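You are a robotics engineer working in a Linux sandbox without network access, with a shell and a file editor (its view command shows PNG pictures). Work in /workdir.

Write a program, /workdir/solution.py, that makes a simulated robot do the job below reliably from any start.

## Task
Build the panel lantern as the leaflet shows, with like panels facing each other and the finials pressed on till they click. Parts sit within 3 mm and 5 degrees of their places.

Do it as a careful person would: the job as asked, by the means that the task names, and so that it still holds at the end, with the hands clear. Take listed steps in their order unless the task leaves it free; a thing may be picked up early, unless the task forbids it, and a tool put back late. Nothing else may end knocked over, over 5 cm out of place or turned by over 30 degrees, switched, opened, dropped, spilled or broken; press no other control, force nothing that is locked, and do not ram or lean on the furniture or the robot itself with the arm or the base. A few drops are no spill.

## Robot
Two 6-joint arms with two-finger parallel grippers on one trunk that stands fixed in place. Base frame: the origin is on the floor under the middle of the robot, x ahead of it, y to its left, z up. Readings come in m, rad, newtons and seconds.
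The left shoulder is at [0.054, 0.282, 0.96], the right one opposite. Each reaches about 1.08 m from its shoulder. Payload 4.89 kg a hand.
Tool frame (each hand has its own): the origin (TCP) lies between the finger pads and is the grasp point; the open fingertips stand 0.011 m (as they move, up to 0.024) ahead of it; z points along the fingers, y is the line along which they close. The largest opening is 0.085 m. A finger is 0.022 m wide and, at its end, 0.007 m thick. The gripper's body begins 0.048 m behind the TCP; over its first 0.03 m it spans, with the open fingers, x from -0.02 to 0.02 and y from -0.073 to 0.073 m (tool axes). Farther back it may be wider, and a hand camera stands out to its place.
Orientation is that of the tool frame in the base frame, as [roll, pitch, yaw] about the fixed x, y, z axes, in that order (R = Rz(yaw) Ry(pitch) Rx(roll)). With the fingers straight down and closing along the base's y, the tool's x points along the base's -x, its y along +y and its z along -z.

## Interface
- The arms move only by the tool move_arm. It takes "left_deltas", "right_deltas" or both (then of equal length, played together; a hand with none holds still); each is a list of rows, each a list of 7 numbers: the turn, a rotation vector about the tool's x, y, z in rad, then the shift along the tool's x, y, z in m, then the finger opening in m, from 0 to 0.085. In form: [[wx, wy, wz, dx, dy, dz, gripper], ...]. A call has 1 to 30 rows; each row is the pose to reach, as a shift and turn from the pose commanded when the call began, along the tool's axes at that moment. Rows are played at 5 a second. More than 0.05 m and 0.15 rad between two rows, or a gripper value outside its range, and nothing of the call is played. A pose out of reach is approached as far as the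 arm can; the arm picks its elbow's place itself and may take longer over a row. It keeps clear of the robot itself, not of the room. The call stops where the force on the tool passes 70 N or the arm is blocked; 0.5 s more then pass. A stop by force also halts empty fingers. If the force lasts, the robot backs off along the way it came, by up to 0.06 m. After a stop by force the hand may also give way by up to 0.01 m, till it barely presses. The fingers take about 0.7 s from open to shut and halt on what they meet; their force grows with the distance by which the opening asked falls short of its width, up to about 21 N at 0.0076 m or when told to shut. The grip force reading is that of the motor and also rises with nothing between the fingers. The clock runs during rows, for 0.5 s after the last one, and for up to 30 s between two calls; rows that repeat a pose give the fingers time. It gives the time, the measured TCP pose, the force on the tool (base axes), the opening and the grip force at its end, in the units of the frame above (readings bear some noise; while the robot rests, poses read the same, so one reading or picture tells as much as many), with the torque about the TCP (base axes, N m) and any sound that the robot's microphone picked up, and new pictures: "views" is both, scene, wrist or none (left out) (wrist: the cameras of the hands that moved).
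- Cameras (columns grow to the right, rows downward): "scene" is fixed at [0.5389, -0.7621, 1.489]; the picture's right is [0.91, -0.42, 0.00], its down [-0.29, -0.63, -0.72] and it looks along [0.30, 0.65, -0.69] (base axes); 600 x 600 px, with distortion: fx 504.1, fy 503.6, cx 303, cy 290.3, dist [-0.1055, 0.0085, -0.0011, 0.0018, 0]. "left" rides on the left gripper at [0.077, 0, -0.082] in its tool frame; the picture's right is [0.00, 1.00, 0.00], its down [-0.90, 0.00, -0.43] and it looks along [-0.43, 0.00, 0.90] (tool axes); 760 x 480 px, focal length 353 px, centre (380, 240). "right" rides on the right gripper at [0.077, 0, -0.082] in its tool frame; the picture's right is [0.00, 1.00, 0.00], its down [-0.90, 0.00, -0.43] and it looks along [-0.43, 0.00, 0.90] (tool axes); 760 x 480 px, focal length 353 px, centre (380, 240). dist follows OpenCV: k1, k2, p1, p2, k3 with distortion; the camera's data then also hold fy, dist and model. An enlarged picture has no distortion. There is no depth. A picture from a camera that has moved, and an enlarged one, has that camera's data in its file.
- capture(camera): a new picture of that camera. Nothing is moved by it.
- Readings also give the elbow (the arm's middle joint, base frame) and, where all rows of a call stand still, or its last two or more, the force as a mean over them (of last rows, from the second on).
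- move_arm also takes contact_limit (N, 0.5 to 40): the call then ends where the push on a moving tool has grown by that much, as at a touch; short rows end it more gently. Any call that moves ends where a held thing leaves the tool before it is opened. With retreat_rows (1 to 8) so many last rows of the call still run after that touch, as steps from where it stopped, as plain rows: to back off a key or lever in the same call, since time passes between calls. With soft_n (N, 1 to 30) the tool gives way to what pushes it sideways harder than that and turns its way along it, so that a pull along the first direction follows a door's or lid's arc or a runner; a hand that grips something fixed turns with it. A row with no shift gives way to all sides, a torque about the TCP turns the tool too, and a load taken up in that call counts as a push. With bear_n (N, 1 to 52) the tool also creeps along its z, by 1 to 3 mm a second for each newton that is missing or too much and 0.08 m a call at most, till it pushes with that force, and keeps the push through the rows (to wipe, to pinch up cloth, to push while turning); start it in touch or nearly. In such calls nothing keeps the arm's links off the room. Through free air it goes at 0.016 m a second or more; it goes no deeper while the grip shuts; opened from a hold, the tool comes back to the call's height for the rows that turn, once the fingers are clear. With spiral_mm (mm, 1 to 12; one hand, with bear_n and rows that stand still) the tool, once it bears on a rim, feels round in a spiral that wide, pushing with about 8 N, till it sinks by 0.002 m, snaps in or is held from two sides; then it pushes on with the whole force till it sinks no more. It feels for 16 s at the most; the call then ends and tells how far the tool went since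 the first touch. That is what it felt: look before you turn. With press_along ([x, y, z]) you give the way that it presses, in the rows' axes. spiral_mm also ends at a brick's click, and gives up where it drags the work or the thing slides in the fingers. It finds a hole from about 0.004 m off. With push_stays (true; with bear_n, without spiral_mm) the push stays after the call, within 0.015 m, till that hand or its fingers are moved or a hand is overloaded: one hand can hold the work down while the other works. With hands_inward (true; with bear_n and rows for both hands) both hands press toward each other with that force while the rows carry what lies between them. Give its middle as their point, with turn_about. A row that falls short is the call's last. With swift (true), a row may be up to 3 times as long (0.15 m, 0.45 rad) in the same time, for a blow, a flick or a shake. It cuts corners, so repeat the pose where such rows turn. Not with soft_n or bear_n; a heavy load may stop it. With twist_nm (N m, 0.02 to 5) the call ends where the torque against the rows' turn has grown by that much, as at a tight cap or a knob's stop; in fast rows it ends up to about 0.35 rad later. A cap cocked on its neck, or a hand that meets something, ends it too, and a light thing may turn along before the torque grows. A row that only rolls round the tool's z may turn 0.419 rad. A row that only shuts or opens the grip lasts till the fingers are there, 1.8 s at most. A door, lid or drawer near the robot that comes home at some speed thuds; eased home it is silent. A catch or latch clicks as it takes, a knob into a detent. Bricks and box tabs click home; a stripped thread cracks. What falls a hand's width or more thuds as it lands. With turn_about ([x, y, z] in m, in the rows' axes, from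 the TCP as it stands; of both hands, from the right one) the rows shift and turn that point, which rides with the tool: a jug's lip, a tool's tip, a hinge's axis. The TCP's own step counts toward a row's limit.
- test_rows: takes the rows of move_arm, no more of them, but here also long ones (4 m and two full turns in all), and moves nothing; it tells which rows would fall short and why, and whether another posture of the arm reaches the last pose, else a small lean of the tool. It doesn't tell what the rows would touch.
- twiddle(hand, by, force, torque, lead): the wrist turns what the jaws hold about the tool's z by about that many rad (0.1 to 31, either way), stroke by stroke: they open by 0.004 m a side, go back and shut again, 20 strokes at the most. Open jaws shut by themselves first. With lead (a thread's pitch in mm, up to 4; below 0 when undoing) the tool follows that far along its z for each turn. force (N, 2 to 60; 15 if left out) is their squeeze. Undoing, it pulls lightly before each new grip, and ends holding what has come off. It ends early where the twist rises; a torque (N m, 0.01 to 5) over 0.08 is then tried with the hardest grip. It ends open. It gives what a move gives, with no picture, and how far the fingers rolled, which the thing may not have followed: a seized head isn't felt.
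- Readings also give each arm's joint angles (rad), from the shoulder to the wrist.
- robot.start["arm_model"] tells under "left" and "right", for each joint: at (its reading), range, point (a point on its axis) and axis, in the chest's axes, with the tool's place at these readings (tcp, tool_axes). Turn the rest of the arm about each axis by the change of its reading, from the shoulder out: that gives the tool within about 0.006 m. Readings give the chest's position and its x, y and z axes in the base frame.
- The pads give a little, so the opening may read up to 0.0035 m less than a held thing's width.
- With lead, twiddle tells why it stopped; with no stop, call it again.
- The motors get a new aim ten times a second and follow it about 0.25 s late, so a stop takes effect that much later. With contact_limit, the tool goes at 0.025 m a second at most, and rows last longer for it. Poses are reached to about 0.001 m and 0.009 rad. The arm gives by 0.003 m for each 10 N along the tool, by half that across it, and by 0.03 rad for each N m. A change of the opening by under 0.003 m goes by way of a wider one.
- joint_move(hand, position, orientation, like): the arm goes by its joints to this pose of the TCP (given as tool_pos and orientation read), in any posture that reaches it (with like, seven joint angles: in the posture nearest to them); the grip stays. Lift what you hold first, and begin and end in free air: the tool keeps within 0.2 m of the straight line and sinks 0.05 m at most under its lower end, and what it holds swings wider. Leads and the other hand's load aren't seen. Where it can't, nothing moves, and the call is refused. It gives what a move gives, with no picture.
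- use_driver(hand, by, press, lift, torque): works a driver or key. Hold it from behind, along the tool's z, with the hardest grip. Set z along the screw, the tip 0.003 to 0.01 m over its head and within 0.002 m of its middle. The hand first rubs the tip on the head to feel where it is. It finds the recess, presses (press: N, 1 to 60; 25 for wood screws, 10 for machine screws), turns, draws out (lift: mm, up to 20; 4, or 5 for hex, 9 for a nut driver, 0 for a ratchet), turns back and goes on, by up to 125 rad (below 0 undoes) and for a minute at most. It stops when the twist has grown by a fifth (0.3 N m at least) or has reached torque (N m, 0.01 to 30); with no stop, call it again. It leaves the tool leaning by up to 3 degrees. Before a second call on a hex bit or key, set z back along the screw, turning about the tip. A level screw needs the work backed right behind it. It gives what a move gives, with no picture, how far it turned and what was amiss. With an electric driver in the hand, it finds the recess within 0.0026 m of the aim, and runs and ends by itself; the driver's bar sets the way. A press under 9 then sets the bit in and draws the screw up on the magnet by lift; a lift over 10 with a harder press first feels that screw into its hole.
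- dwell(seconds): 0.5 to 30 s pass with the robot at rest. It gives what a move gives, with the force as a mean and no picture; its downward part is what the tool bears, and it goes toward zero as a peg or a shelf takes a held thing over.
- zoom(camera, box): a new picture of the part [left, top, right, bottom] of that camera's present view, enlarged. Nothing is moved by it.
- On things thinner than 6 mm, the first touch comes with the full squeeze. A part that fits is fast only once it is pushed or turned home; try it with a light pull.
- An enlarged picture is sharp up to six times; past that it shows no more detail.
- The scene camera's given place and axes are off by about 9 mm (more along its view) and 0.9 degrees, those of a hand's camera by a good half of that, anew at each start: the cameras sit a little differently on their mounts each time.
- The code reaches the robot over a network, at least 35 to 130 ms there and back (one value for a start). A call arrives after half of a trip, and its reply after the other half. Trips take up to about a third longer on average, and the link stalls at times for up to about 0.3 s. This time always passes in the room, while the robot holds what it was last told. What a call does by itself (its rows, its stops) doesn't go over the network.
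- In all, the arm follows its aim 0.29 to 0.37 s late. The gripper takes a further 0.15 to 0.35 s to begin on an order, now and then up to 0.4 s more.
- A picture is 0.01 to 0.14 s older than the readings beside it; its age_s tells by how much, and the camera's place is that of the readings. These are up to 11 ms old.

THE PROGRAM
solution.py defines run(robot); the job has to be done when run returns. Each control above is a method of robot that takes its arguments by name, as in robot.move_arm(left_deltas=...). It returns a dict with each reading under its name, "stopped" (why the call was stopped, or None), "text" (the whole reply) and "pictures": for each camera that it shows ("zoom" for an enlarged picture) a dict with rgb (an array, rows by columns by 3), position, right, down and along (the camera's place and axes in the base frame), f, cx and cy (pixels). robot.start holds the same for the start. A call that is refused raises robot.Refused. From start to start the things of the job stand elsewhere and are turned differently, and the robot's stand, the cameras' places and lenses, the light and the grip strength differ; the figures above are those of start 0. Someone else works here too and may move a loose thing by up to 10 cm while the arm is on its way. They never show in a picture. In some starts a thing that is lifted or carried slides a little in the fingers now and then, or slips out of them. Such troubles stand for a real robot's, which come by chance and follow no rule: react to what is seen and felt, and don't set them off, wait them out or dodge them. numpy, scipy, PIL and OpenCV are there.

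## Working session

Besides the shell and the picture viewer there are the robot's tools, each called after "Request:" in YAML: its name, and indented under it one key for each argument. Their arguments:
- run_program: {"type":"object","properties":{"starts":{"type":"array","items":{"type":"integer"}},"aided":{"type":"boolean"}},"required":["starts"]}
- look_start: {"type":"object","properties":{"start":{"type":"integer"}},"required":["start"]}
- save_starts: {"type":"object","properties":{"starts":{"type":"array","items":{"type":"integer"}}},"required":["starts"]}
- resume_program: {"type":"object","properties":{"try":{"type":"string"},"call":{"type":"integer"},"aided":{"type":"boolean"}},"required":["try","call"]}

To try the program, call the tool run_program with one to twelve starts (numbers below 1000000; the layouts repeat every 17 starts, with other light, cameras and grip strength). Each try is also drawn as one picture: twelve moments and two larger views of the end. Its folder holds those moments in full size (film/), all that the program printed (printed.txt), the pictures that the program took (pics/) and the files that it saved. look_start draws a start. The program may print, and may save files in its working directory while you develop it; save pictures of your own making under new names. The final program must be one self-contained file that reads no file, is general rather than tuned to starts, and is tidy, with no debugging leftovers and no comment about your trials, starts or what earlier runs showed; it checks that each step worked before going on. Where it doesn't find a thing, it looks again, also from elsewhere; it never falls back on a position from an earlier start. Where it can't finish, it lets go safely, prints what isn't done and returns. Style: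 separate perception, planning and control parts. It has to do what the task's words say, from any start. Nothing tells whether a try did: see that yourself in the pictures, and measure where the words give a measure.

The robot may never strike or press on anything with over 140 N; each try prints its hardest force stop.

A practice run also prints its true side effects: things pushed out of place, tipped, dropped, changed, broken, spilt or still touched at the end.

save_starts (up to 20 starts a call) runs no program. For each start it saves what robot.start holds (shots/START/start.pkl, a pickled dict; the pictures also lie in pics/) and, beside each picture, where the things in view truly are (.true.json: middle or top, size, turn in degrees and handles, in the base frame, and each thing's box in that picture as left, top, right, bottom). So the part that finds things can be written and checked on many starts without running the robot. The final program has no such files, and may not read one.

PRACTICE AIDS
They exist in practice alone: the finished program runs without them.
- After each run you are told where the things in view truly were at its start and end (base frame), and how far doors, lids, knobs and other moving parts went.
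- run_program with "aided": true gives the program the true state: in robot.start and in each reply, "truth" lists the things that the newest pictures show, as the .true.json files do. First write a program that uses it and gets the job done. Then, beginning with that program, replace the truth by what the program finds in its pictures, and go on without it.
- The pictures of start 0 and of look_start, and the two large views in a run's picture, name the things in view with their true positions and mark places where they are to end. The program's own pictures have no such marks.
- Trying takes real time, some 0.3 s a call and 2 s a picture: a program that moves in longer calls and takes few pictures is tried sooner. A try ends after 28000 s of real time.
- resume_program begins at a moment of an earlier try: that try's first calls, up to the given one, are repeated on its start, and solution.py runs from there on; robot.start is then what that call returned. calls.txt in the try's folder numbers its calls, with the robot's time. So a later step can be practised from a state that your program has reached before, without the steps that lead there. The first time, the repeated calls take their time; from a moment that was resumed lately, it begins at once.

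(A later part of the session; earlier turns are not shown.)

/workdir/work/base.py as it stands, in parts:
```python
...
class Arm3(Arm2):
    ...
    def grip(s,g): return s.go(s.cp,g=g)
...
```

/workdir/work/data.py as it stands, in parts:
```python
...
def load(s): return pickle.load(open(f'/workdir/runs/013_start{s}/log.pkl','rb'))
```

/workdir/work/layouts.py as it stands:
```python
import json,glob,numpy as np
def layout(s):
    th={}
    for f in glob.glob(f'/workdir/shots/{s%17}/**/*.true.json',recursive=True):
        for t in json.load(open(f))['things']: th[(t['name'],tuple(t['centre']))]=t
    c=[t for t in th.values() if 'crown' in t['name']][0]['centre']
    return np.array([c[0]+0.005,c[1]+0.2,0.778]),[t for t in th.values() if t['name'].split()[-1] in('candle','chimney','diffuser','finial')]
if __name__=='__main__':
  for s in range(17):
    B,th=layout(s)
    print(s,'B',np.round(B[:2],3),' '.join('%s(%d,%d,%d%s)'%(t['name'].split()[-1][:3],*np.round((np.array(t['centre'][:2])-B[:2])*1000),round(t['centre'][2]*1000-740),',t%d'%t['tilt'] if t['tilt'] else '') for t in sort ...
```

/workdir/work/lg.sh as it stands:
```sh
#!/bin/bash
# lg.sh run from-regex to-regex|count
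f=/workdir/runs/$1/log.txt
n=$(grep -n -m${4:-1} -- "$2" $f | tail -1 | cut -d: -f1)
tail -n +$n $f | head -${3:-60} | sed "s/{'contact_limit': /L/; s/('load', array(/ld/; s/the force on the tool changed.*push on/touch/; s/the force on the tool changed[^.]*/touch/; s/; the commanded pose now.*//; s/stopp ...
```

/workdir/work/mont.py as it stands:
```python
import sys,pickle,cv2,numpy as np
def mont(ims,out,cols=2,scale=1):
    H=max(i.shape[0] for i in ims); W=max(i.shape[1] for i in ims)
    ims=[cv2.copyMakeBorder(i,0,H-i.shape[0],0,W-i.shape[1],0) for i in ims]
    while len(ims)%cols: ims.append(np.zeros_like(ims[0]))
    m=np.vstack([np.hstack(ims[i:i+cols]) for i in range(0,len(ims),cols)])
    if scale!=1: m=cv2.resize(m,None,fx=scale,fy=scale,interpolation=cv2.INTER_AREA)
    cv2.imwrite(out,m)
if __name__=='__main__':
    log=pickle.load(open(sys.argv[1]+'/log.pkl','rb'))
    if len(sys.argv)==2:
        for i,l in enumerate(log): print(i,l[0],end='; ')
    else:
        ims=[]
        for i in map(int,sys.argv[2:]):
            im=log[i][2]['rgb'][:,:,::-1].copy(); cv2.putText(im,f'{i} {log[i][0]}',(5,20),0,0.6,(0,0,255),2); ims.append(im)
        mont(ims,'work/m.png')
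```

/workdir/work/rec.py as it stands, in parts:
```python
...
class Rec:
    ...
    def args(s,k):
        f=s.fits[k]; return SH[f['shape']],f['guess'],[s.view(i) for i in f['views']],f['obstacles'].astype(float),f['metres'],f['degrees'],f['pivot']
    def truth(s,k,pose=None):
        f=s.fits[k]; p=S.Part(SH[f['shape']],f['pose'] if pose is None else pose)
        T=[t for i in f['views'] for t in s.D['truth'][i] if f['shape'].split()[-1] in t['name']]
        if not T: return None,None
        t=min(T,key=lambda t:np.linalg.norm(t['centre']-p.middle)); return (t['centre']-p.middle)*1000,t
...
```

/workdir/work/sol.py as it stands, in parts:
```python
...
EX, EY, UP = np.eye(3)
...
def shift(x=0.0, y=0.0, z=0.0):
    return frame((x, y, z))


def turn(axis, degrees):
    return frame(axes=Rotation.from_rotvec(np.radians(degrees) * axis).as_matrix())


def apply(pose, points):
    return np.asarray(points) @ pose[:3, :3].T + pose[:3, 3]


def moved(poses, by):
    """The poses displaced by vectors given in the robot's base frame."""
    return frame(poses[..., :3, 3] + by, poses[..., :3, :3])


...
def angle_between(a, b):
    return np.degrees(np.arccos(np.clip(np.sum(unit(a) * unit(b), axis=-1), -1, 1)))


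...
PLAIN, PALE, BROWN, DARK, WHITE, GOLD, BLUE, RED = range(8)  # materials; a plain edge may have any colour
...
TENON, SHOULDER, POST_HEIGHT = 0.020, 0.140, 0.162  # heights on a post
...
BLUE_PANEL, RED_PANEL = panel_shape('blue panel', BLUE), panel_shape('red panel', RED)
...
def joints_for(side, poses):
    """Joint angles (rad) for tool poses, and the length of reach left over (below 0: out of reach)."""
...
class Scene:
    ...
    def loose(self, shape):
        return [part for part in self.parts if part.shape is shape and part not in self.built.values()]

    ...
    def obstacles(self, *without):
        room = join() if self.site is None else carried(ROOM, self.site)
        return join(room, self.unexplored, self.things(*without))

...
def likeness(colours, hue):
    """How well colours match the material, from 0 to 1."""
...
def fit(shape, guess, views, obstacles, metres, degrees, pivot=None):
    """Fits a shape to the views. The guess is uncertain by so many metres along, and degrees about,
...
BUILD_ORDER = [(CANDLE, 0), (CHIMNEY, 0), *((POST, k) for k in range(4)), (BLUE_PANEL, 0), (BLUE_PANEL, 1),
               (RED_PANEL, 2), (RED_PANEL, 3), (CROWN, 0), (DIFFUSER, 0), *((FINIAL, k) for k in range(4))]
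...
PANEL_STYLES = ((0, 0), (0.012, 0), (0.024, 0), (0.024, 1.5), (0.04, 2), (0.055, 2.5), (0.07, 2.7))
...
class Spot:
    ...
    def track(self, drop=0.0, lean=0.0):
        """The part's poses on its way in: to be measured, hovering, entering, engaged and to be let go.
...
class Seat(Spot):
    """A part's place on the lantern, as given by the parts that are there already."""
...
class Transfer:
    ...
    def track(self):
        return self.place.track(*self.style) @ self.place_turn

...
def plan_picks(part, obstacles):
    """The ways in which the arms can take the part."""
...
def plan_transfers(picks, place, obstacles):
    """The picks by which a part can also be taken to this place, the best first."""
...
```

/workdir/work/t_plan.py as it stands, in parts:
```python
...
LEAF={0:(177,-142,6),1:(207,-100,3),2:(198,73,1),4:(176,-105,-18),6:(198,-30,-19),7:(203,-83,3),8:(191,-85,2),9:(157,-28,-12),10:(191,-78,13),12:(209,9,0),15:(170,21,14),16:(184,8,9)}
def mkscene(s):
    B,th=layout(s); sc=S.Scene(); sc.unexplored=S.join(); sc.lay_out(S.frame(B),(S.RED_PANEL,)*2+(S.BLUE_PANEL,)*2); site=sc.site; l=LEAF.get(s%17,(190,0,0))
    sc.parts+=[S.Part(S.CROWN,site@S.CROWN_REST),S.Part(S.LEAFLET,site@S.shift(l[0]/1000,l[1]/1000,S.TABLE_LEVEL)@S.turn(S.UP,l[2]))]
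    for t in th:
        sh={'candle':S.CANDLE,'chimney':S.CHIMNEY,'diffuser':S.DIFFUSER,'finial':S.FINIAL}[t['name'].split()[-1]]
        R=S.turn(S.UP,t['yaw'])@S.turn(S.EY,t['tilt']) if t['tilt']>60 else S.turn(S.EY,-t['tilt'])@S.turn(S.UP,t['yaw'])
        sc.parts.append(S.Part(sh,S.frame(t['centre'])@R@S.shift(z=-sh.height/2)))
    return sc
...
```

View /workdir/work/m.png

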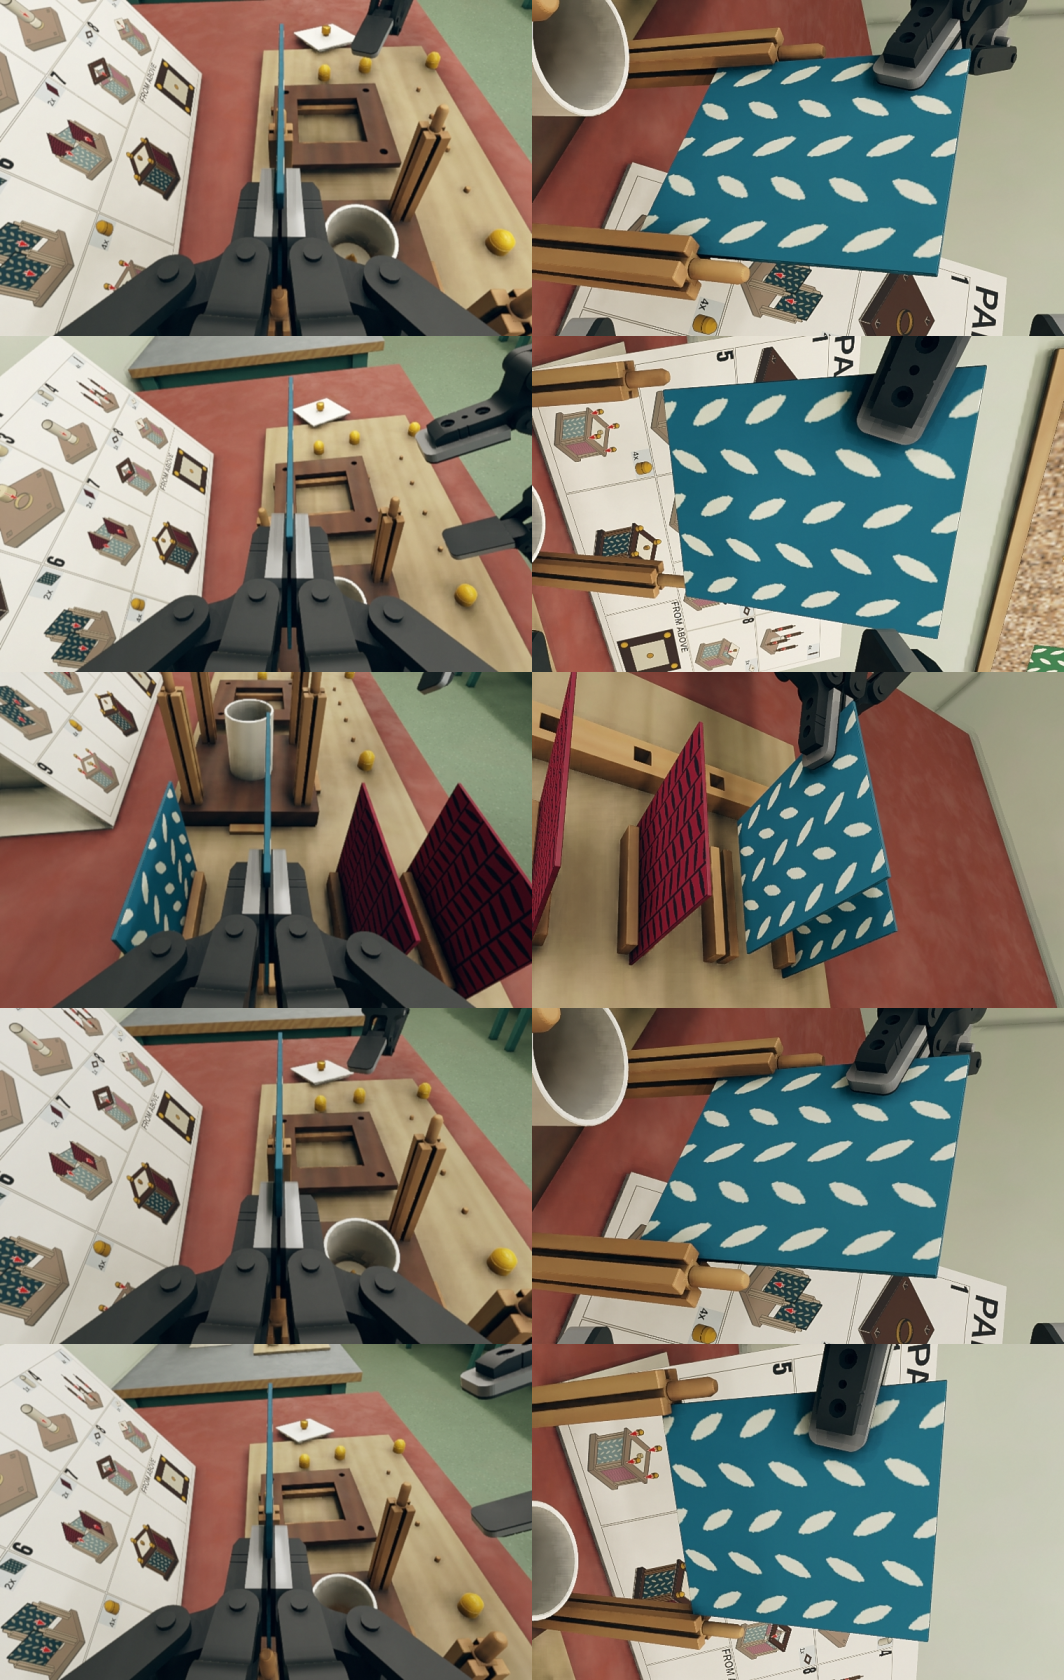

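```bash
cd /workdir/work && python3 -c "
from mont import *
P='../runs/028_start34/pics/%d_zoom.png'
def c(k,x,y,w=190,h=130): return cv2.resize(cv2.imread(P%k)[y-h//2:y+h//2,x-w//2:x+w//2],None,fx=3,fy=3,interpolation=cv2.INTER_CUBIC)
mont([c(217,400,200),c(218,300,100),c(261,398,215),c(262,310,100),c(217,400,414),c(261,398,414)],'m.png',2,1)"
```

```text
(no output)
```

View /workdir/work/m.png

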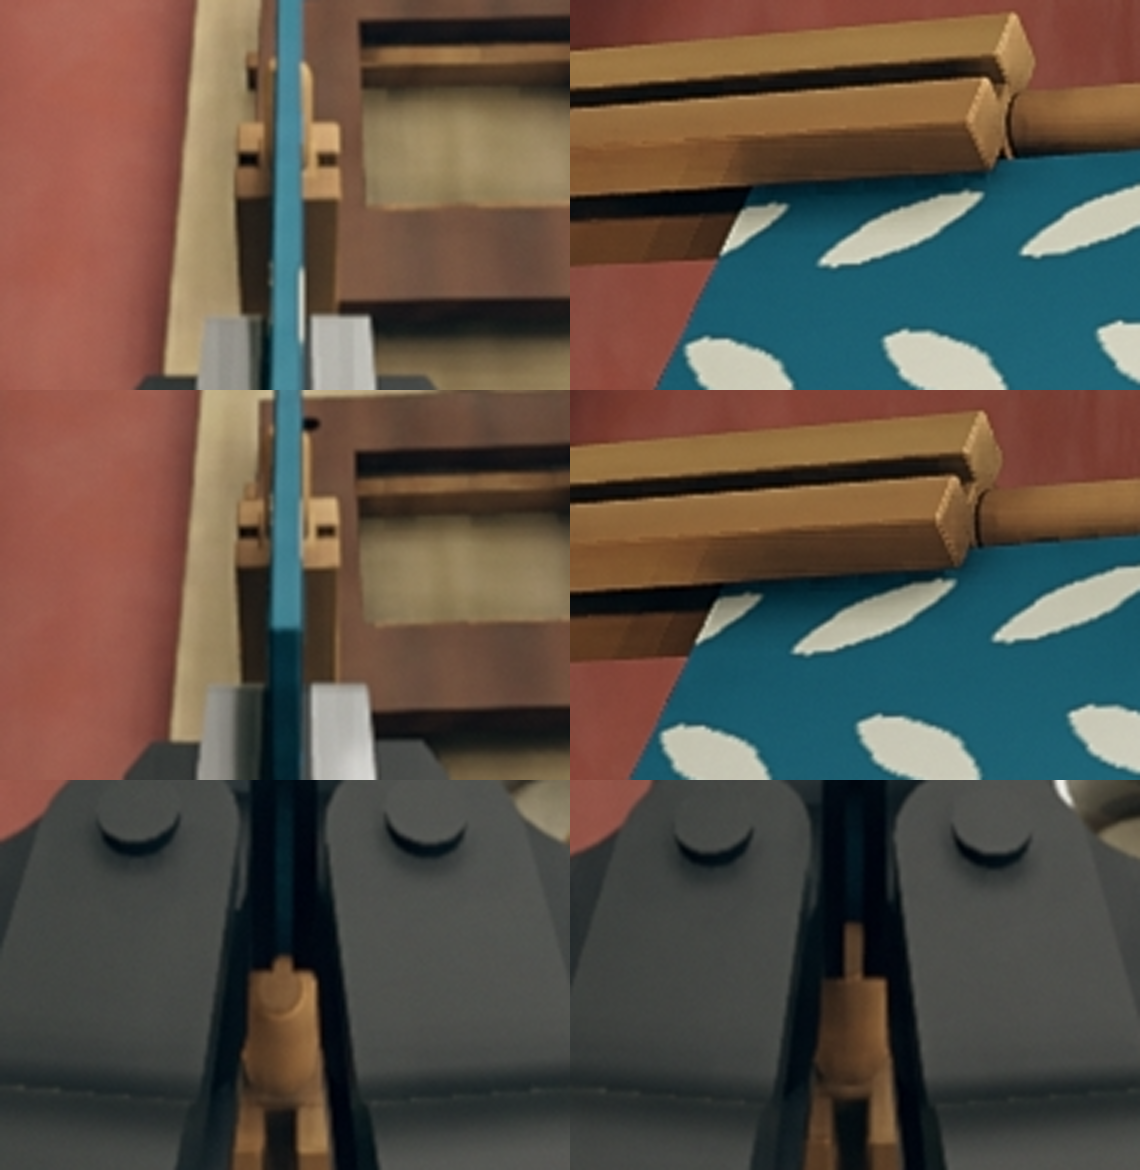

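```bash
cd /workdir/work && grep -n "def track" -A12 src_021/e1_grasps.py | cut -c1-140; grep -n "PANEL_STYLES =" src_021/e1_grasps.py; grep -n "PLAY" -A3 src/d2_survey.py | head -12; cat t_r0.py rec.py | head -70; cat t_far3.py | head -40
```

```text
50:    def track(self, drop=0.0, lean=0.0):
51-        """The part's poses on its way in: to be measured, hovering, entering, engaged and to be let go.
52-        At the end of the arm's reach a panel leans toward the robot, and its posts give way with it."""
53-        home, mouth = self.home, self.mouth
54-        axis = EX * np.sign(home[0, 1])
55-        entering, leaning = mouth @ turn(axis, 2.6 * lean), home @ turn(axis, lean) @ np.linalg.inv(home)
56-        hovering = moved(entering, (self.hover - self.depth) * UP)
57-        return np.array([moved(hovering, self.aside), hovering, entering,
58-                         leaning @ moved(mouth, -min(0.03, 0.7 * self.depth) * UP), leaning @ moved(home, drop * UP)])
59-
60-    def holds(self, part):
61-        """Whether the part sits here. It cannot be too low, so that is put down to the pictures."""
62-        offset = part.middle - Part(self.shape, self.home).middle
--
213:    def track(self):
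214-        return self.place.track(*self.style) @ self.place_turn
215-
216-    def resembles(self, other):
217-        return self.side == other.side and distance_between(self.grip, other.grip) < 0.03
218-
219-
220-def plan_picks(part, obstacles):
221-    """The ways in which the arms can take the part."""
222-    how, height = HANDLING[part.shape], free_height(part, obstacles) + SLIDE
223-    track, picks = np.array([moved(part.pose, share * height * UP) for share in (1, 0.25, 0)]), []
224-    for side in SIDES:
225-        turns, costs = best_turns(side, part.shape, track, part.shape.turns, how.grips, obstacles)
165:PLAY = {BASE: ((0.001, 0.001, 0.0006), (0.1, 0.1, 0.5)), POST: (0.0006, (0.8, 0.8, 3)), CROWN: (0.001, 0.5),
166-        SLOT: (0.001, (0.1, 0.1, 0.3))}
167-
168-
--
186:    return [refit(part, views, scene, *PLAY[part.shape], part.pose, least=0.35) for part in parts]
187-
188-
from rec import *
from sol import *
def scene(r,parts=None):
    sc=Scene(); sc.unexplored=join(); sc.lay_out(r.site); parts=parts or r.D['parts']
    sc.parts=[Part(SH[n],p) for n,p in parts]; sc.base=next(p for p in sc.parts if p.shape is BASE); return sc
import pickle,cv2,numpy as np,glob
import sol as S, viz
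from mont import mont
np.set_printoptions(precision=1,suppress=True,linewidth=200)
SH={s.name:s for s in (S.HOLDERS,S.SLOT,S.BASE,S.CROWN,S.POST,S.LEAFLET,S.CANDLE,S.CHIMNEY,S.DIFFUSER,S.FINIAL,S.BLUE_PANEL,S.RED_PANEL)}
class Rec:
    def __init__(s,name):
        s.name=name; s.dir='/workdir/runs/'+name; s.D=pickle.load(open(s.dir+'/dev.pkl','rb')); s.cams={}
        for k,(g,e,o) in s.D['cams'].items():
            c=S.Camera(); c.gain,c.error,c.offset=g,e,o; s.cams[k]=c
        s.fits=s.D['fits']; s.site=s.D['site']
    def view(s,i):
        d=s.D['views'][i]; v=S.View.__new__(S.View); v.rgb=np.ascontiguousarray(cv2.imread(f'{s.dir}/v/{i:03d}.png')[:,:,::-1])
        v.camera=s.cams[d['side']]; v.robot_boxes=d['robot_boxes']; v.given_pose=d['given_pose']; v.focal=d['focal']; v.centre=d['centre']; v.id=i; v.side=d['side']; return v
    def args(s,k):
        f=s.fits[k]; return SH[f['shape']],f['guess'],[s.view(i) for i in f['views']],f['obstacles'].astype(float),f['metres'],f['degrees'],f['pivot']
    def truth(s,k,pose=None):
        f=s.fits[k]; p=S.Part(SH[f['shape']],f['pose'] if pose is None else pose)
        T=[t for i in f['views'] for t in s.D['truth'][i] if f['shape'].split()[-1] in t['name']]
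        if not T: return None,None
        t=min(T,key=lambda t:np.linalg.norm(t['centre']-p.middle)); return (t['centre']-p.middle)*1000,t
    def show(s,k,pose=None,full=True,size=420):
        sh,g,views,ob,*_=s.args(k); pose=s.fits[k]['pose'] if pose is None else pose; ims=[]
        for v in views:
            if full:
                im=viz.image(v); viz.support(im,v,sh,pose,ob)
            else: im=viz.panel(v,[S.Part(sh,pose)],ob,size)
            cv2.putText(im,f'{s.name} f{k} v{v.id}',(5,15),0,0.5,(0,0,255),1); ims.append(im)
        return ims
def runs(pat): return [Rec(d.split('/')[-1]) for d in sorted(glob.glob('/workdir/runs/'+pat)) if glob.glob(d+'/dev.pkl')]
from t_plan import *
from sol import *
for s,leaf in ((11,(188,-23,1.5)),(0,None)):
  if leaf: LEAF[s]=leaf
  for dx in (0,0.002):
    sc=mkscene(s)
    for p in sc.parts: p.pose=moved(p.pose,(dx,0,-0.001))
    sc.site=sc.base.pose
    for shape,k in BUILD_ORDER[:6]:
        part=sc.loose(shape)[0]; part.pose=Seat(sc,shape,k).home; sc.built[shape,k]=part
    seat=Seat(sc,BLUE_PANEL,0)
    for part in sc.loose(BLUE_PANEL)+sc.loose(RED_PANEL):
        t0=time.time(); part.shape=BLUE_PANEL
        ob=sc.obstacles(part); P=plan_picks(part,ob); T=plan_transfers(P,seat,ob)
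        print(s,dx,'x%.0f'%((part.middle-sc.site[:3,3])[0]*1000),len(P),'maxtilt',max(round(angle_between(p.grip[:3,2],-UP)) for p in P),end=' | ')
        for t in T[:3]:
            tip=apply(t.grip,0.024*UP)
            print('%s t%d%s tip(%.0f,%.0f) c%.1f %s sl%s'%(t.side[0],round(angle_between(t.grip[:3,2],-UP)),'^' if t.grip[2,0]>0.01 else '',tip[0]*1000,119-tip[2]*1000,t.cost,t.style,(joints_for(t.side,t.track@t.grip)[1]*1000).round().astype(int)),end=' | ')
        print('%.1fs'%(time.time()-t0))
```

```bash
cd /workdir/work && W=170 ./lg.sh ../runs/021_start28 "install blue panel 0" 110 | grep -v "fit [0-9]* \(base\)\|view \|> measure" | sed -n '2p;9,75p' | cut -c1-150
```

```text
 388.7 > carry_out blue panel@[-19. 190. 34.] t0 left t65 c9.7 (0.06, 3.5)
 403.8 #174 l 1 rows [-16. 217.7 87.7] e [-0.1 -1. 0.5] 0.24 F [-1.4 -0.7 0.4] w2.6 sl74 
 407.1 #175 l 12 rows [-15.3 218.2 135.3] e [0.6 -0.5 0.1] 0.23 F [-0.1 -1. -0.1] w2.6 sl70 L10} ld[-18.1, 190.9, 21.5])) 
 407.1 > insert blue panel@[-17. 191. 81.] t2 left t65 c9.7 (0.06, 3.5)
 410.1 #176 l 10 rows [18.6 29.2 262.4] e [-0. 1.3 1.5] 0.34 F [0.8 0.3 0. ] w2.6 sl30 ld[36.3, 2.4, 149.8])) 
 414.6 #177 r 17 rows [-4.5 -107.9 201.4] e [-0.1 -0.8 0.8] 0.23 F [0.6 -0.3 -0.1] w84.8 sl121 
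 414.6 fit 199 post [45, 46] 0.78/149 mid [58.8 -57.4 61. ] d0 [0.1 0. -0.2] dR [-0.1 0.2 -0.6] tilt0.4 TRUE-fit [-0.8 -1.1 1.1] t0
 414.6 fit 200 post [45, 46] 0.78/149 mid [58.9 -57.4 61. ] d0 [0.2 0.1 -0.2] dR [-0.1 0.2 -0.7] tilt0.4 TRUE-fit [-0.8 -1.1 1.2] t0
 414.6 fit 201 post [45, 46] 0.71/130 mid [58.3 58.9 60.8] d0 [-0. 0.1 -0.2] dR [-0.1 0.1 -0.3] tilt0.3 TRUE-fit [-0.2 -1.4 1.4] t0
 414.6 fit 202 post [45, 46] 0.72/130 mid [59. 59.7 60.1] d0 [0.2 0.4 -1. ] dR [-0.6 0.5 -0.3] tilt0.8 TRUE-fit [-0.9 -2.2 2.1] t0
 414.6 fit 203 blue panel [45, 46] 0.67/209 mid [28.1 2.3 210.1] d0 [1. 0.2 1.5] dR [-0.2 -0. 0.1] tilt8.9 TRUE-fit [-1. -1.8 0.1] t9
 414.6 fit 204 blue panel [45, 46] 0.68/209 mid [28.1 2.3 210.1] d0 [0.7 0.2 3.5] dR [-0.3 0.1 0.1] tilt8.8 TRUE-fit [-1. -1.8 0.1] t9
 414.6 fit 205 blue panel [45, 46] 0.52/210 mid [30. 2.5 198.7] d0 [1.8 0.8 0. ] dR [0.2 -0.4 0.2] tilt9.3 TRUE-fit [-3. -2. 11.5] t9
 414.6 fit 206 blue panel [45, 46] 0.51/204 mid [30.8 2.5 194. ] d0 [1.5 1. 3.3] dR [0.3 -0.6 0.2] tilt9.5 TRUE-fit [-3.7 -2. 16.2] t9
 414.6 fit 207 blue panel [45, 46] 0.46/202 mid [32.6 2.8 183.6] d0 [1.9 1.1 0.7] dR [0.2 -0.4 0.2] tilt9.3 TRUE-fit [-5.5 -2.3 26.6] t9
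 417.0 #180 l 1 rows [18.3 28. 260.8] e [0.3 0.4 1.2] 0.25 F [-0.6 0.1 0.5] w2.6 sl30 ld[37. , 1.3, 149.7])) 
 418.3 #181 l 2 rows [39.8 27.8 259.3] e [-0.2 0.3 -0.2] 0.16 F [0.5 0.1 -0.2] w2.6 sl10 ld[58.5, 1.2, 148.2])) 
 418.3 > feel_in left blue panel@[49. 1. 207.] t9 left t65 c9.7 (0.06, 3.5)
 422.1 #182 l 15 rows [40.7 27.5 227.6] e [0.7 -0.1 0.1] 0.25 F [0.1 0.4 -0.3] w2.6 sl14 L2} ld[59.4, 0.8, 116.5])) 
 424.0 #183 l 18 rows [41.8 28.3 222.3] e [-3.6 0.6 20.6] 4.36 F [-0.2 -0.5 -0.7] w2.6 sl13 L3} ld[58.3, 1. , 111. ])) row 6: touch
 424.0 ruled out [0.5 0.1 -3. ]
 425.4 #184 l 3 rows [40.2 26.7 233.7] e [0.2 -0.9 0.2] 0.19 F [-0.6 0.3 -0.4] w2.6 sl14 ld[58.7, -0.1, 122.6])) 
 426.9 #185 l 7 rows [39.2 26.9 232.4] e [-0.2 -0.6 4.9] 0.19 F [0.1 -0.1 0.1] w2.6 sl15 L2} ld[57.7, 0.1, 121.3])) row 5: touch
 426.9 ruled out [-1.2 -0.6 1.8]
 428.0 #186 l 1 rows [39.1 26.8 235.6] e [-0.3 -0.7 0.3] 0.19 F [0.2 0.3 -0.6] w2.6 sl15 ld[57.6, 0. , 124.5])) 
 430.2 #187 l 7 rows [39.5 27.8 227.2] e [-0.1 -0.2 -0.3] 0.19 F [-0.6 0.7 0.3] w2.6 sl16 L2} ld[58. , 1. , 116.1])) 
 432.2 #188 l 18 rows [41.1 28.5 220.1] e [-3.9 0.3 18.4] 3.62 F [-0.4 0. -0.4] w2.6 sl13 L3} ld[56.1, 1.1, 108.6])) row 7: touch
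 432.2 ruled out [-0.9 0.3 -3.4]
 433.7 #189 l 3 rows [39.4 28.2 235.1] e [-0.2 0.2 1.6] 0.75 F [0. -0.7 -0.4] w2.6 sl14 ld[56.8, 1.5, 123.8])) 
 435.3 #190 l 7 rows [40.2 28.5 233.1] e [0.1 -0. 5.6] 0.75 F [-1.6 0.6 1.4] w2.6 sl14 L2} ld[57.6, 1.8, 121.8])) row 5: touch
 435.3 ruled out [-1.3 1.1 2.3]
 436.3 #191 l 1 rows [40.6 28.2 235.7] e [0.5 -0.3 -0.1] 0.76 F [-1.4 0.6 -0.4] w2.6 sl13 ld[58. , 1.4, 124.4])) 
 437.8 #192 l 7 rows [40.2 27. 233.2] e [-0.1 0.1 5.7] 0.70 F [-1. -0.7 1.9] w2.6 sl13 L2} ld[57.7, 0.4, 121.9])) row 5: touch
 437.8 ruled out [-1.2 -0.4 2.4]
 438.9 #193 l 1 rows [39.6 27.3 236. ] e [-0.7 0.4 0.1] 0.74 F [0.3 -0.6 -0.2] w2.6 sl13 ld[57.1, 0.7, 124.7])) 
 440.3 #194 l 7 rows [40.1 26.9 233.1] e [-0.3 0.2 5.6] 0.69 F [-0.6 -0.8 1.2] w2.6 sl13 L2} ld[57.6, 0.3, 121.8])) row 4: touch
 440.3 ruled out [-1.3 -0.5 2.3]
 441.4 #195 l 1 rows [40.4 26.8 235.7] e [-0. 0.1 -0.1] 0.74 F [-0.1 1.2 -0.2] w2.6 sl13 ld[57.9, 0.2, 124.4])) 
 442.9 #196 l 7 rows [40.4 28.2 233.2] e [-0. -0.3 5.7] 0.71 F [-0.2 -0.2 0.4] w2.6 sl13 L2} ld[57.9, 1.4, 121.9])) row 5: touch
 442.9 ruled out [-1. 0.6 2.5]
 443.9 #197 l 1 rows [40.3 28.2 235.8] e [-0.1 -0.3 -0.2] 0.75 F [-0.3 -0.2 -0.5] w2.6 sl13 ld[57.7, 1.6, 124.5])) 
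 443.9 < feel_in False
 446.4 #198 l 8 rows [18.3 26.4 260. ] e [0.3 -1.2 0.4] 0.58 F [0.7 0.7 -0.5] w2.6 sl30 ld[36. , -0.4, 148.8])) 
 451.3 #199 r 19 rows [-72.7 -7.4 200.4] e [-1. 0.4 -0.2] 0.14 F [0.6 -0.2 1. ] w84.8 sl172 
 451.3 fit 210 post [47, 48] 0.18/186 mid [58.2 -56.8 60.8] d0 [-0.2 -0. -0.2] dR [-0.4 -0.3 2. ] tilt0.5 TRUE-fit [-53.2 -1.7 -4.6] t45
 451.3 fit 211 post [47, 48] 0.24/180 mid [54.8 -55.2 59.4] d0 [0. 0.8 -1.5] dR [-1.2 -2.8 7.9] tilt2.7 TRUE-fit [-49.7 -3.4 -3.2] t45
 451.3 fit 212 post [47, 48] 0.85/109 mid [58.6 58.1 60.9] d0 [0. -0.3 0.1] dR [0.3 0.2 0.2] tilt0.5 TRUE-fit [-0.5 -0.6 1.3] t0
 451.3 fit 213 post [47, 48] 0.85/109 mid [58.6 58.1 60.9] d0 [0. -0.5 0.1] dR [0.2 0.2 0.1] tilt0.5 TRUE-fit [-0.5 -0.6 1.3] t0
 451.3 fit 214 blue panel [47, 48] 0.70/197 mid [27.7 -1.4 206.4] d0 [0.4 -0.8 -1.3] dR [-0. -0. 0.] tilt8.4 TRUE-fit [-1.6 -0.2 0.8] t9
 451.3 fit 215 blue panel [47, 48] 0.69/197 mid [27.7 -1.4 206.3] d0 [0.1 -0.8 0.7] dR [-0. -0. 0.] tilt8.4 TRUE-fit [-1.6 -0.1 0.8] t9
 451.3 fit 216 blue panel [47, 48] 0.69/197 mid [27.7 -1.4 206.3] d0 [-1.1 -0.8 8.6] dR [-0. -0. 0.] tilt8.4 TRUE-fit [-1.7 -0.2 0.9] t9
 451.3 fit 217 blue panel [47, 48] 0.53/203 mid [29.6 -1.3 193.5] d0 [0.2 -0.8 3.7] dR [-0.1 -0.5 0. ] tilt8.9 TRUE-fit [-3.6 -0.2 13.7] t9
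 451.3 fit 218 blue panel [47, 48] 0.48/202 mid [31.4 -1.4 183.1] d0 [0.5 -0.9 1.2] dR [-0.1 -0.3 0.1] tilt8.7 TRUE-fit [-5.3 -0.2 24.1] t9
 453.8 #202 l 1 rows [18.4 26.4 260.9] e [0.3 -1.5 0.1] 0.61 F [1.2 -0.1 -0.3] w2.6 sl30 ld[36.5, -1.1, 148.4])) 
 455.1 #203 l 2 rows [40.3 28.2 259.5] e [0.2 0.3 -1.3] 0.62 F [-0.1 -0.5 0.7] w2.6 sl9 ld[58.5, 0.6, 147. ])) 
 455.1 > feel_in left blue panel@[50. 0. 206.] t8 left t65 c9.7 (0.06, 3.5)
 458.5 #204 l 15 rows [39.9 29.3 233. ] e [-0.2 1.4 4.2] 0.54 F [0.1 0.2 -0.1] w2.6 sl14 L2} ld[58.2, 1.8, 120.5])) row 14: touch
 458.5 ruled out [-1. 1.6 1. ]
 459.6 #205 l 1 rows [39.4 27.3 235.6] e [-0.7 -0.6 -0.2] 0.62 F [-1.1 -0.1 -0.8] w2.6 sl14 ld[57.6, -0.1, 123.1])) 
 461.9 #206 l 7 rows [40.5 28.2 228.5] e [0.5 0.4 -0.3] 0.62 F [-0.3 0.2 -1.1] w2.6 sl15 L2} ld[58.7, 0.8, 116. ])) 
 466.3 #207 l 18 rows [45.2 28.1 201.9] e [-0.4 0.3 -1.1] 0.47 F [2.2 0.5 -0.9] w2.6 sl3 L3} ld[52.3, 0.7, 88.2])) 
 466.3 < feel_in True
 466.3 > send_home left blue panel@[49. 0. 148.] t3 left t65 c9.7 (0.06, 3.5)
 466.3 fit 221 post [49, 50] 0.30/175 mid [60.4 -55.8 60.8] d0 [0.4 0.5 -0.3] dR [-0.8 0.8 0.5] tilt1.5 TRUE-fit [-55.4 -2.7 -4.6] t45
 466.3 fit 222 post [49, 50] 0.34/173 mid [60.7 -55.6 61.6] d0 [1. 1.4 0.6] dR [-0.3 0.6 -2. ] tilt1.1 TRUE-fit [-55.7 -2.9 -5.4] t45
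 466.3 fit 223 post [49, 50] 0.66/205 mid [56.4 58. 61.4] d0 [-0.3 -0.2 0.5] dR [-0.1 -1.3 0.1] tilt0.9 TRUE-fit [-2.3 -0.5 0.8] t3
 466.3 fit 224 post [49, 50] 0.80/196 mid [54.2 58.1 60.9] d0 [-0.3 -0.2 0.1] dR [-0.1 -2.8 -0.2] tilt2.4 TRUE-fit [-0.2 -0.6 1.3] t3
 466.3 fit 225 blue panel [49, 50] 0.64/172 mid [49.5 0.2 147.6] d0 [0.4 -0.3 0. ] dR [-0. -0.2 -0.2] tilt3.2 TRUE-fit [-1.4 -0.7 0.6] t3
```

```bash
cd /workdir/work && cat t_plan.py | head -50; cat > t_far4.py <<'E'
from t_plan import *
from sol import *
import sol
for s,leaf in ((11,(188,-23,1.5)),(0,None)):
    if leaf: LEAF[s]=leaf
    sc=mkscene(s)
    for p in sc.parts: p.pose=moved(p.pose,(0.0005,0,-0.001))
    sc.site=sc.base.pose
    for shape,k in BUILD_ORDER[:6]:
        part=sc.loose(shape)[0]; part.pose=Seat(sc,shape,k).home; sc.built[shape,k]=part
    seat=Seat(sc,BLUE_PANEL,0)
    for part in sc.loose(BLUE_PANEL):
        ob=sc.obstacles(part); P=plan_picks(part,ob)
        for st in PANEL_STYLES[3:]:
            seat.styles=(st,); T=plan_transfers(P,seat,ob)
            T.sort(key=lambda t:-joints_for(t.side,t.track@t.grip)[1].min())
            print(s,'x%.0f'%((part.middle-sc.site[:3,3])[0]*1000),st,len(T),end=' | ')
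            for t in T[:3]:
                tip=apply(t.grip,0.024*UP)
                print('%s t%d%s tip(%.0f,%.0f) c%.1f sl%s'%(t.side[0],round(angle_between(t.grip[:3,2],-UP)),'^' if t.grip[2,0]>0.01 else '',tip[0]*1000,119-tip[2]*1000,t.cost,(joints_for(t.side,t.track@t.grip)[1]*1000).round().astype(int)),end=' | ')
            print()
E
python3 t_far4.py
```

```text
import sys,time,numpy as np
sys.path.insert(0,'/workdir/work')
import sol as S
from layouts import layout
np.set_printoptions(suppress=True,precision=3,linewidth=200)
LEAF={0:(177,-142,6),1:(207,-100,3),2:(198,73,1),4:(176,-105,-18),6:(198,-30,-19),7:(203,-83,3),8:(191,-85,2),9:(157,-28,-12),10:(191,-78,13),12:(209,9,0),15:(170,21,14),16:(184,8,9)}
def mkscene(s):
    B,th=layout(s); sc=S.Scene(); sc.unexplored=S.join(); sc.lay_out(S.frame(B),(S.RED_PANEL,)*2+(S.BLUE_PANEL,)*2); site=sc.site; l=LEAF.get(s%17,(190,0,0))
    sc.parts+=[S.Part(S.CROWN,site@S.CROWN_REST),S.Part(S.LEAFLET,site@S.shift(l[0]/1000,l[1]/1000,S.TABLE_LEVEL)@S.turn(S.UP,l[2]))]
    for t in th:
        sh={'candle':S.CANDLE,'chimney':S.CHIMNEY,'diffuser':S.DIFFUSER,'finial':S.FINIAL}[t['name'].split()[-1]]
        R=S.turn(S.UP,t['yaw'])@S.turn(S.EY,t['tilt']) if t['tilt']>60 else S.turn(S.EY,-t['tilt'])@S.turn(S.UP,t['yaw'])
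        sc.parts.append(S.Part(sh,S.frame(t['centre'])@R@S.shift(z=-sh.height/2)))
    return sc
if __name__=='__main__':
  for s in map(int,sys.argv[1:]):
    sc=mkscene(s); t0=time.time(); print(s,end=': ')
    for shape,k in S.BUILD_ORDER:
        seat=S.Seat(sc,shape,k); T=[]
        for part in sorted(sc.loose(shape),key=lambda p:p.pose[0,3] if shape is not S.FINIAL else np.linalg.norm(p.middle-seat.home[:3,3])):
            ob=sc.obstacles(part); op=S.plan_picks(part,ob); T=S.plan_transfers(op,seat,ob)
            if T: break
        if T:
            t=T[0]; r=S.has_route(t,ob)
            print('%s%d %s%d%s %.1f%s%s|'%(shape.name[:2],k,t.side[0],round(S.angle_between(t.grip[:3,2],-S.UP)),'^' if t.grip[2,0]>0.01 else '',t.cost,' %s'%(t.style,) if t.style[0] else '',('/%d'%(1000*(0.119-t.grip[2,3])) if shape in S.PANELS else '')+('' if r else ' NOROUTE')),end='')
        else: print(shape.name[:3],k,'NOPLAN(%s)|'%','.join({p.side for p in op}),end='')
        part.pose=seat.home; sc.built[shape,k]=part
    print('%.0fs'%(time.time()-t0),flush=True)
11 x-19 (0.024, 1.5) 0 | 
11 x-19 (0.04, 2) 0 | 
11 x-19 (0.055, 2.5) 3 | l t76^ tip(-31,25) c10.2 sl[13  9  5  8  9] | l t76^ tip(-31,15) c10.0 sl[13  9  5  8  9] | l t76^ tip(-31,7) c10.3 sl[13  9  4  8  9] | 
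11 x-19 (0.07, 2.7) 15 | l t76^ tip(-31,37) c10.7 sl[13 11  6 10 10] | l t76^ tip(-31,25) c10.9 sl[13 11  6  9 10] | l t76^ tip(-31,15) c11.2 sl[13 11  6  9 10] | 
11 x45 (0.024, 1.5) 0 | 
11 x45 (0.04, 2) 0 | 
11 x45 (0.055, 2.5) 0 | 
11 x45 (0.07, 2.7) 0 | 
0 x-19 (0.024, 1.5) 0 | 
0 x-19 (0.04, 2) 0 | 
0 x-19 (0.055, 2.5) 3 | l t76^ tip(-31,25) c10.2 sl[13  9  5  8  9] | l t76^ tip(-31,15) c10.0 sl[13  9  5  8  9] | l t76^ tip(-31,7) c10.3 sl[13  9  4  8  9] | 
0 x-19 (0.07, 2.7) 15 | l t76^ tip(-31,37) c10.7 sl[13 11  6 10 10] | l t76^ tip(-31,25) c10.9 sl[13 11  6  9 10] | l t76^ tip(-31,15) c11.2 sl[13 11  6  9 10] | 
0 x45 (0.024, 1.5) 0 | 
0 x45 (0.04, 2) 0 | 
0 x45 (0.055, 2.5) 0 | 
0 x45 (0.07, 2.7) 0 | 
```

```bash
cd /workdir/work && python3 - <<'E'
import json,cv2,numpy as np,glob
from sol import likeness,BLUE
for k in (211,217,222,226,256,261,265):
    P='../runs/028_start34/pics/%d_zoom'%k
    j=json.load(open(P+'.json')); im=cv2.imread(P+'.png')[:,:,::-1].astype(float)
    j=j.get('camera',j) if isinstance(j.get('camera'),dict) else j
    m=likeness(im,BLUE)>0.5; cx=int(j['cx']); m[:,:cx-25]=0; m[:,cx+25:]=0
    n,l,st,_=cv2.connectedComponentsWithStats(m.astype(np.uint8)); b=st[1:][st[1:,4].argmax()]
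    print(k,np.round(j['position'],4),np.round(j['along'],3),'top angle %.2f'%np.degrees(np.arctan((b[1]-j['cy'])/j['f'])),b)
E
```

```text
211 [0.9321 0.1067 1.1213] [ 0.081 -0.716 -0.694] top angle -16.71 [ 391   60   47  420 4506]
217 [0.9648 0.1055 1.0641] [ 0.029 -0.715 -0.698] top angle -16.78 [ 377   36   50  444 5012]
222 [0.9335 0.1086 1.1229] [ 0.055 -0.717 -0.695] top angle -16.79 [ 390   60   50  420 4526]
226 [0.8995 0.2952 0.9993] [-0.008 -0.713 -0.701] top angle -16.83 [ 358   59   50  421 4906]
256 [ 0.8085 -0.1358  1.0103] [ 0.788  0.508 -0.347] top angle -18.09 [ 217  126   50  231 7305]
261 [0.9655 0.117  1.0462] [ 0.025 -0.774 -0.633] top angle -19.08 [ 375   31   50  449 5456]
265 [0.9651 0.1197 1.0706] [ 0.016 -0.776 -0.631] top angle 19.86 [ 361  347   50  133 2582]
```

```bash
cd /workdir/work && cat > t_ln.py <<'E'
from t_r0 import *
r=Rec('029_start34')
for k in (205,207,227,229):
    sh,g,views,ob,m,d,p=r.args(k)
    for lean in (0,2,2.5):
        o=r.site@shift(0.058,0,0); g2=o@turn(EY,-lean)@np.linalg.inv(o)@g
        for mult in (1,2.5):
            f=fit(sh,g2,views,ob,m*mult,np.multiply(d,mult),g2)
            print(k,lean,mult,'%.2f'%f.score,'top',(apply(f.pose,POST_HEIGHT*UP)-r.site[:3,3])*1000,'before',(apply(g,POST_HEIGHT*UP)-r.site[:3,3])*1000,r.truth(k,f.pose)[0])
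E
python3 t_ln.py; grep -c "send_home False" ../runs/02[01]*/log.txt ../runs/019*/log.txt | tr '\n' ' '
```

```text
205 0 1 0.80 top [ 52.6 -57.6 142.2] before [ 57.8 -57.6 142.1] [0.7 0.4 1.4]
205 0 2.5 0.80 top [ 52.5 -57.6 142.3] before [ 57.8 -57.6 142.1] [0.5 0.3 1.3]
205 2 1 0.80 top [ 52.4 -57.6 142.2] before [ 57.8 -57.6 142.1] [0.3 0.3 1.3]
205 2 2.5 0.81 top [ 52.3 -57.7 142.3] before [ 57.8 -57.6 142.1] [0.2 0.2 1.2]
205 2.5 1 0.80 top [ 52.4 -57.7 142.2] before [ 57.8 -57.6 142.1] [0.2 0.2 1.3]
205 2.5 2.5 0.81 top [ 52.3 -57.7 142.3] before [ 57.8 -57.6 142.1] [0.1 0.2 1.2]
207 0 1 0.66 top [ 55.6  61.  141.1] before [ 58.7  58.6 141.6] [-1.1 -1.8  2.5]
207 0 2.5 0.68 top [ 55.9  61.6 140.6] before [ 58.7  58.6 141.6] [-1.4 -2.2  3.1]
207 2 1 0.73 top [ 53.2  58.3 141.8] before [ 58.7  58.6 141.6] [-0.1 -0.6  1.8]
207 2 2.5 0.74 top [ 53.2  58.3 141.9] before [ 58.7  58.6 141.6] [-0.2 -0.7  1.7]
207 2.5 1 0.73 top [ 53.1  58.3 141.8] before [ 58.7  58.6 141.6] [-0.2 -0.6  1.7]
207 2.5 2.5 0.74 top [ 53.1  58.2 142. ] before [ 58.7  58.6 141.6] [-0.2 -0.7  1.6]
227 0 1 0.77 top [ 52.7 -57.4 142.6] before [ 58.  -57.6 142.4] [0.5 0.3 1. ]
227 0 2.5 0.77 top [ 52.6 -57.3 142.7] before [ 58.  -57.6 142.4] [0.4 0.3 0.9]
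227 2 1 0.78 top [ 52.6 -57.4 142.6] before [ 58.  -57.6 142.4] [0.2 0.4 1. ]
227 2 2.5 0.78 top [ 52.5 -57.3 142.7] before [ 58.  -57.6 142.4] [0.3 0.4 0.8]
227 2.5 1 0.78 top [ 52.5 -57.4 142.6] before [ 58.  -57.6 142.4] [0.2 0.5 0.9]
227 2.5 2.5 0.78 top [ 52.5 -57.3 142.7] before [ 58.  -57.6 142.4] [0.2 0.4 0.8]
229 0 1 0.82 top [ 57.6  58.  140.9] before [ 58.4  58.  141.9] [-1.3 -0.3  2.8]
229 0 2.5 0.82 top [ 57.5  58.  140.6] before [ 58.4  58.  141.9] [-1.5 -0.3  3. ]
229 2 1 0.82 top [ 53.8  58.1 142.1] before [ 58.4  58.  141.9] [ 0.4 -0.3  1.5]
229 2 2.5 0.82 top [ 53.7  58.1 142.2] before [ 58.4  58.  141.9] [ 0.4 -0.2  1.4]
229 2.5 1 0.82 top [ 53.7  58.1 142.1] before [ 58.4  58.  141.9] [ 0.3 -0.2  1.5]
229 2.5 2.5 0.81 top [ 52.3  58.2 142.7] before [ 58.4  58.  141.9] [ 1.  -0.3  0.8]
../runs/020_start0/log.txt:1 ../runs/020_start12/log.txt:0 ../runs/020_start13/log.txt:0 ../runs/020_start8/log.txt:1 ../runs/021_start17/log.txt:0 ../runs/021_start18/log.txt:0 ../runs/021_start21/log.txt:0 ../runs/021_start22/log.txt:0 ../runs/021_start24/log.txt:0 ../runs/021_start25/log.txt:0 ../runs/021_start28/log.txt:0 ../runs/021_start31/log.txt:0 ../runs/021_start32/log.txt:0 ../runs/021_start33/log.txt:0 ../runs/019_start0/log.txt:0 ../runs/019_start1/log.txt:0 ../runs/019_start10/log.txt:0 ../runs/019_start12/log.txt:0 ../runs/019_start13/log.txt:11 ../runs/019_start16/log.txt:12 ../runs/019_start2/log.txt:4 ../runs/019_start3/log.txt:0 ../runs/019_start6/log.txt:0 ../runs/019_start7/log.txt:17 ../runs/019_start8/log.txt:0 ../runs/019_start9/log.txt:2 
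```

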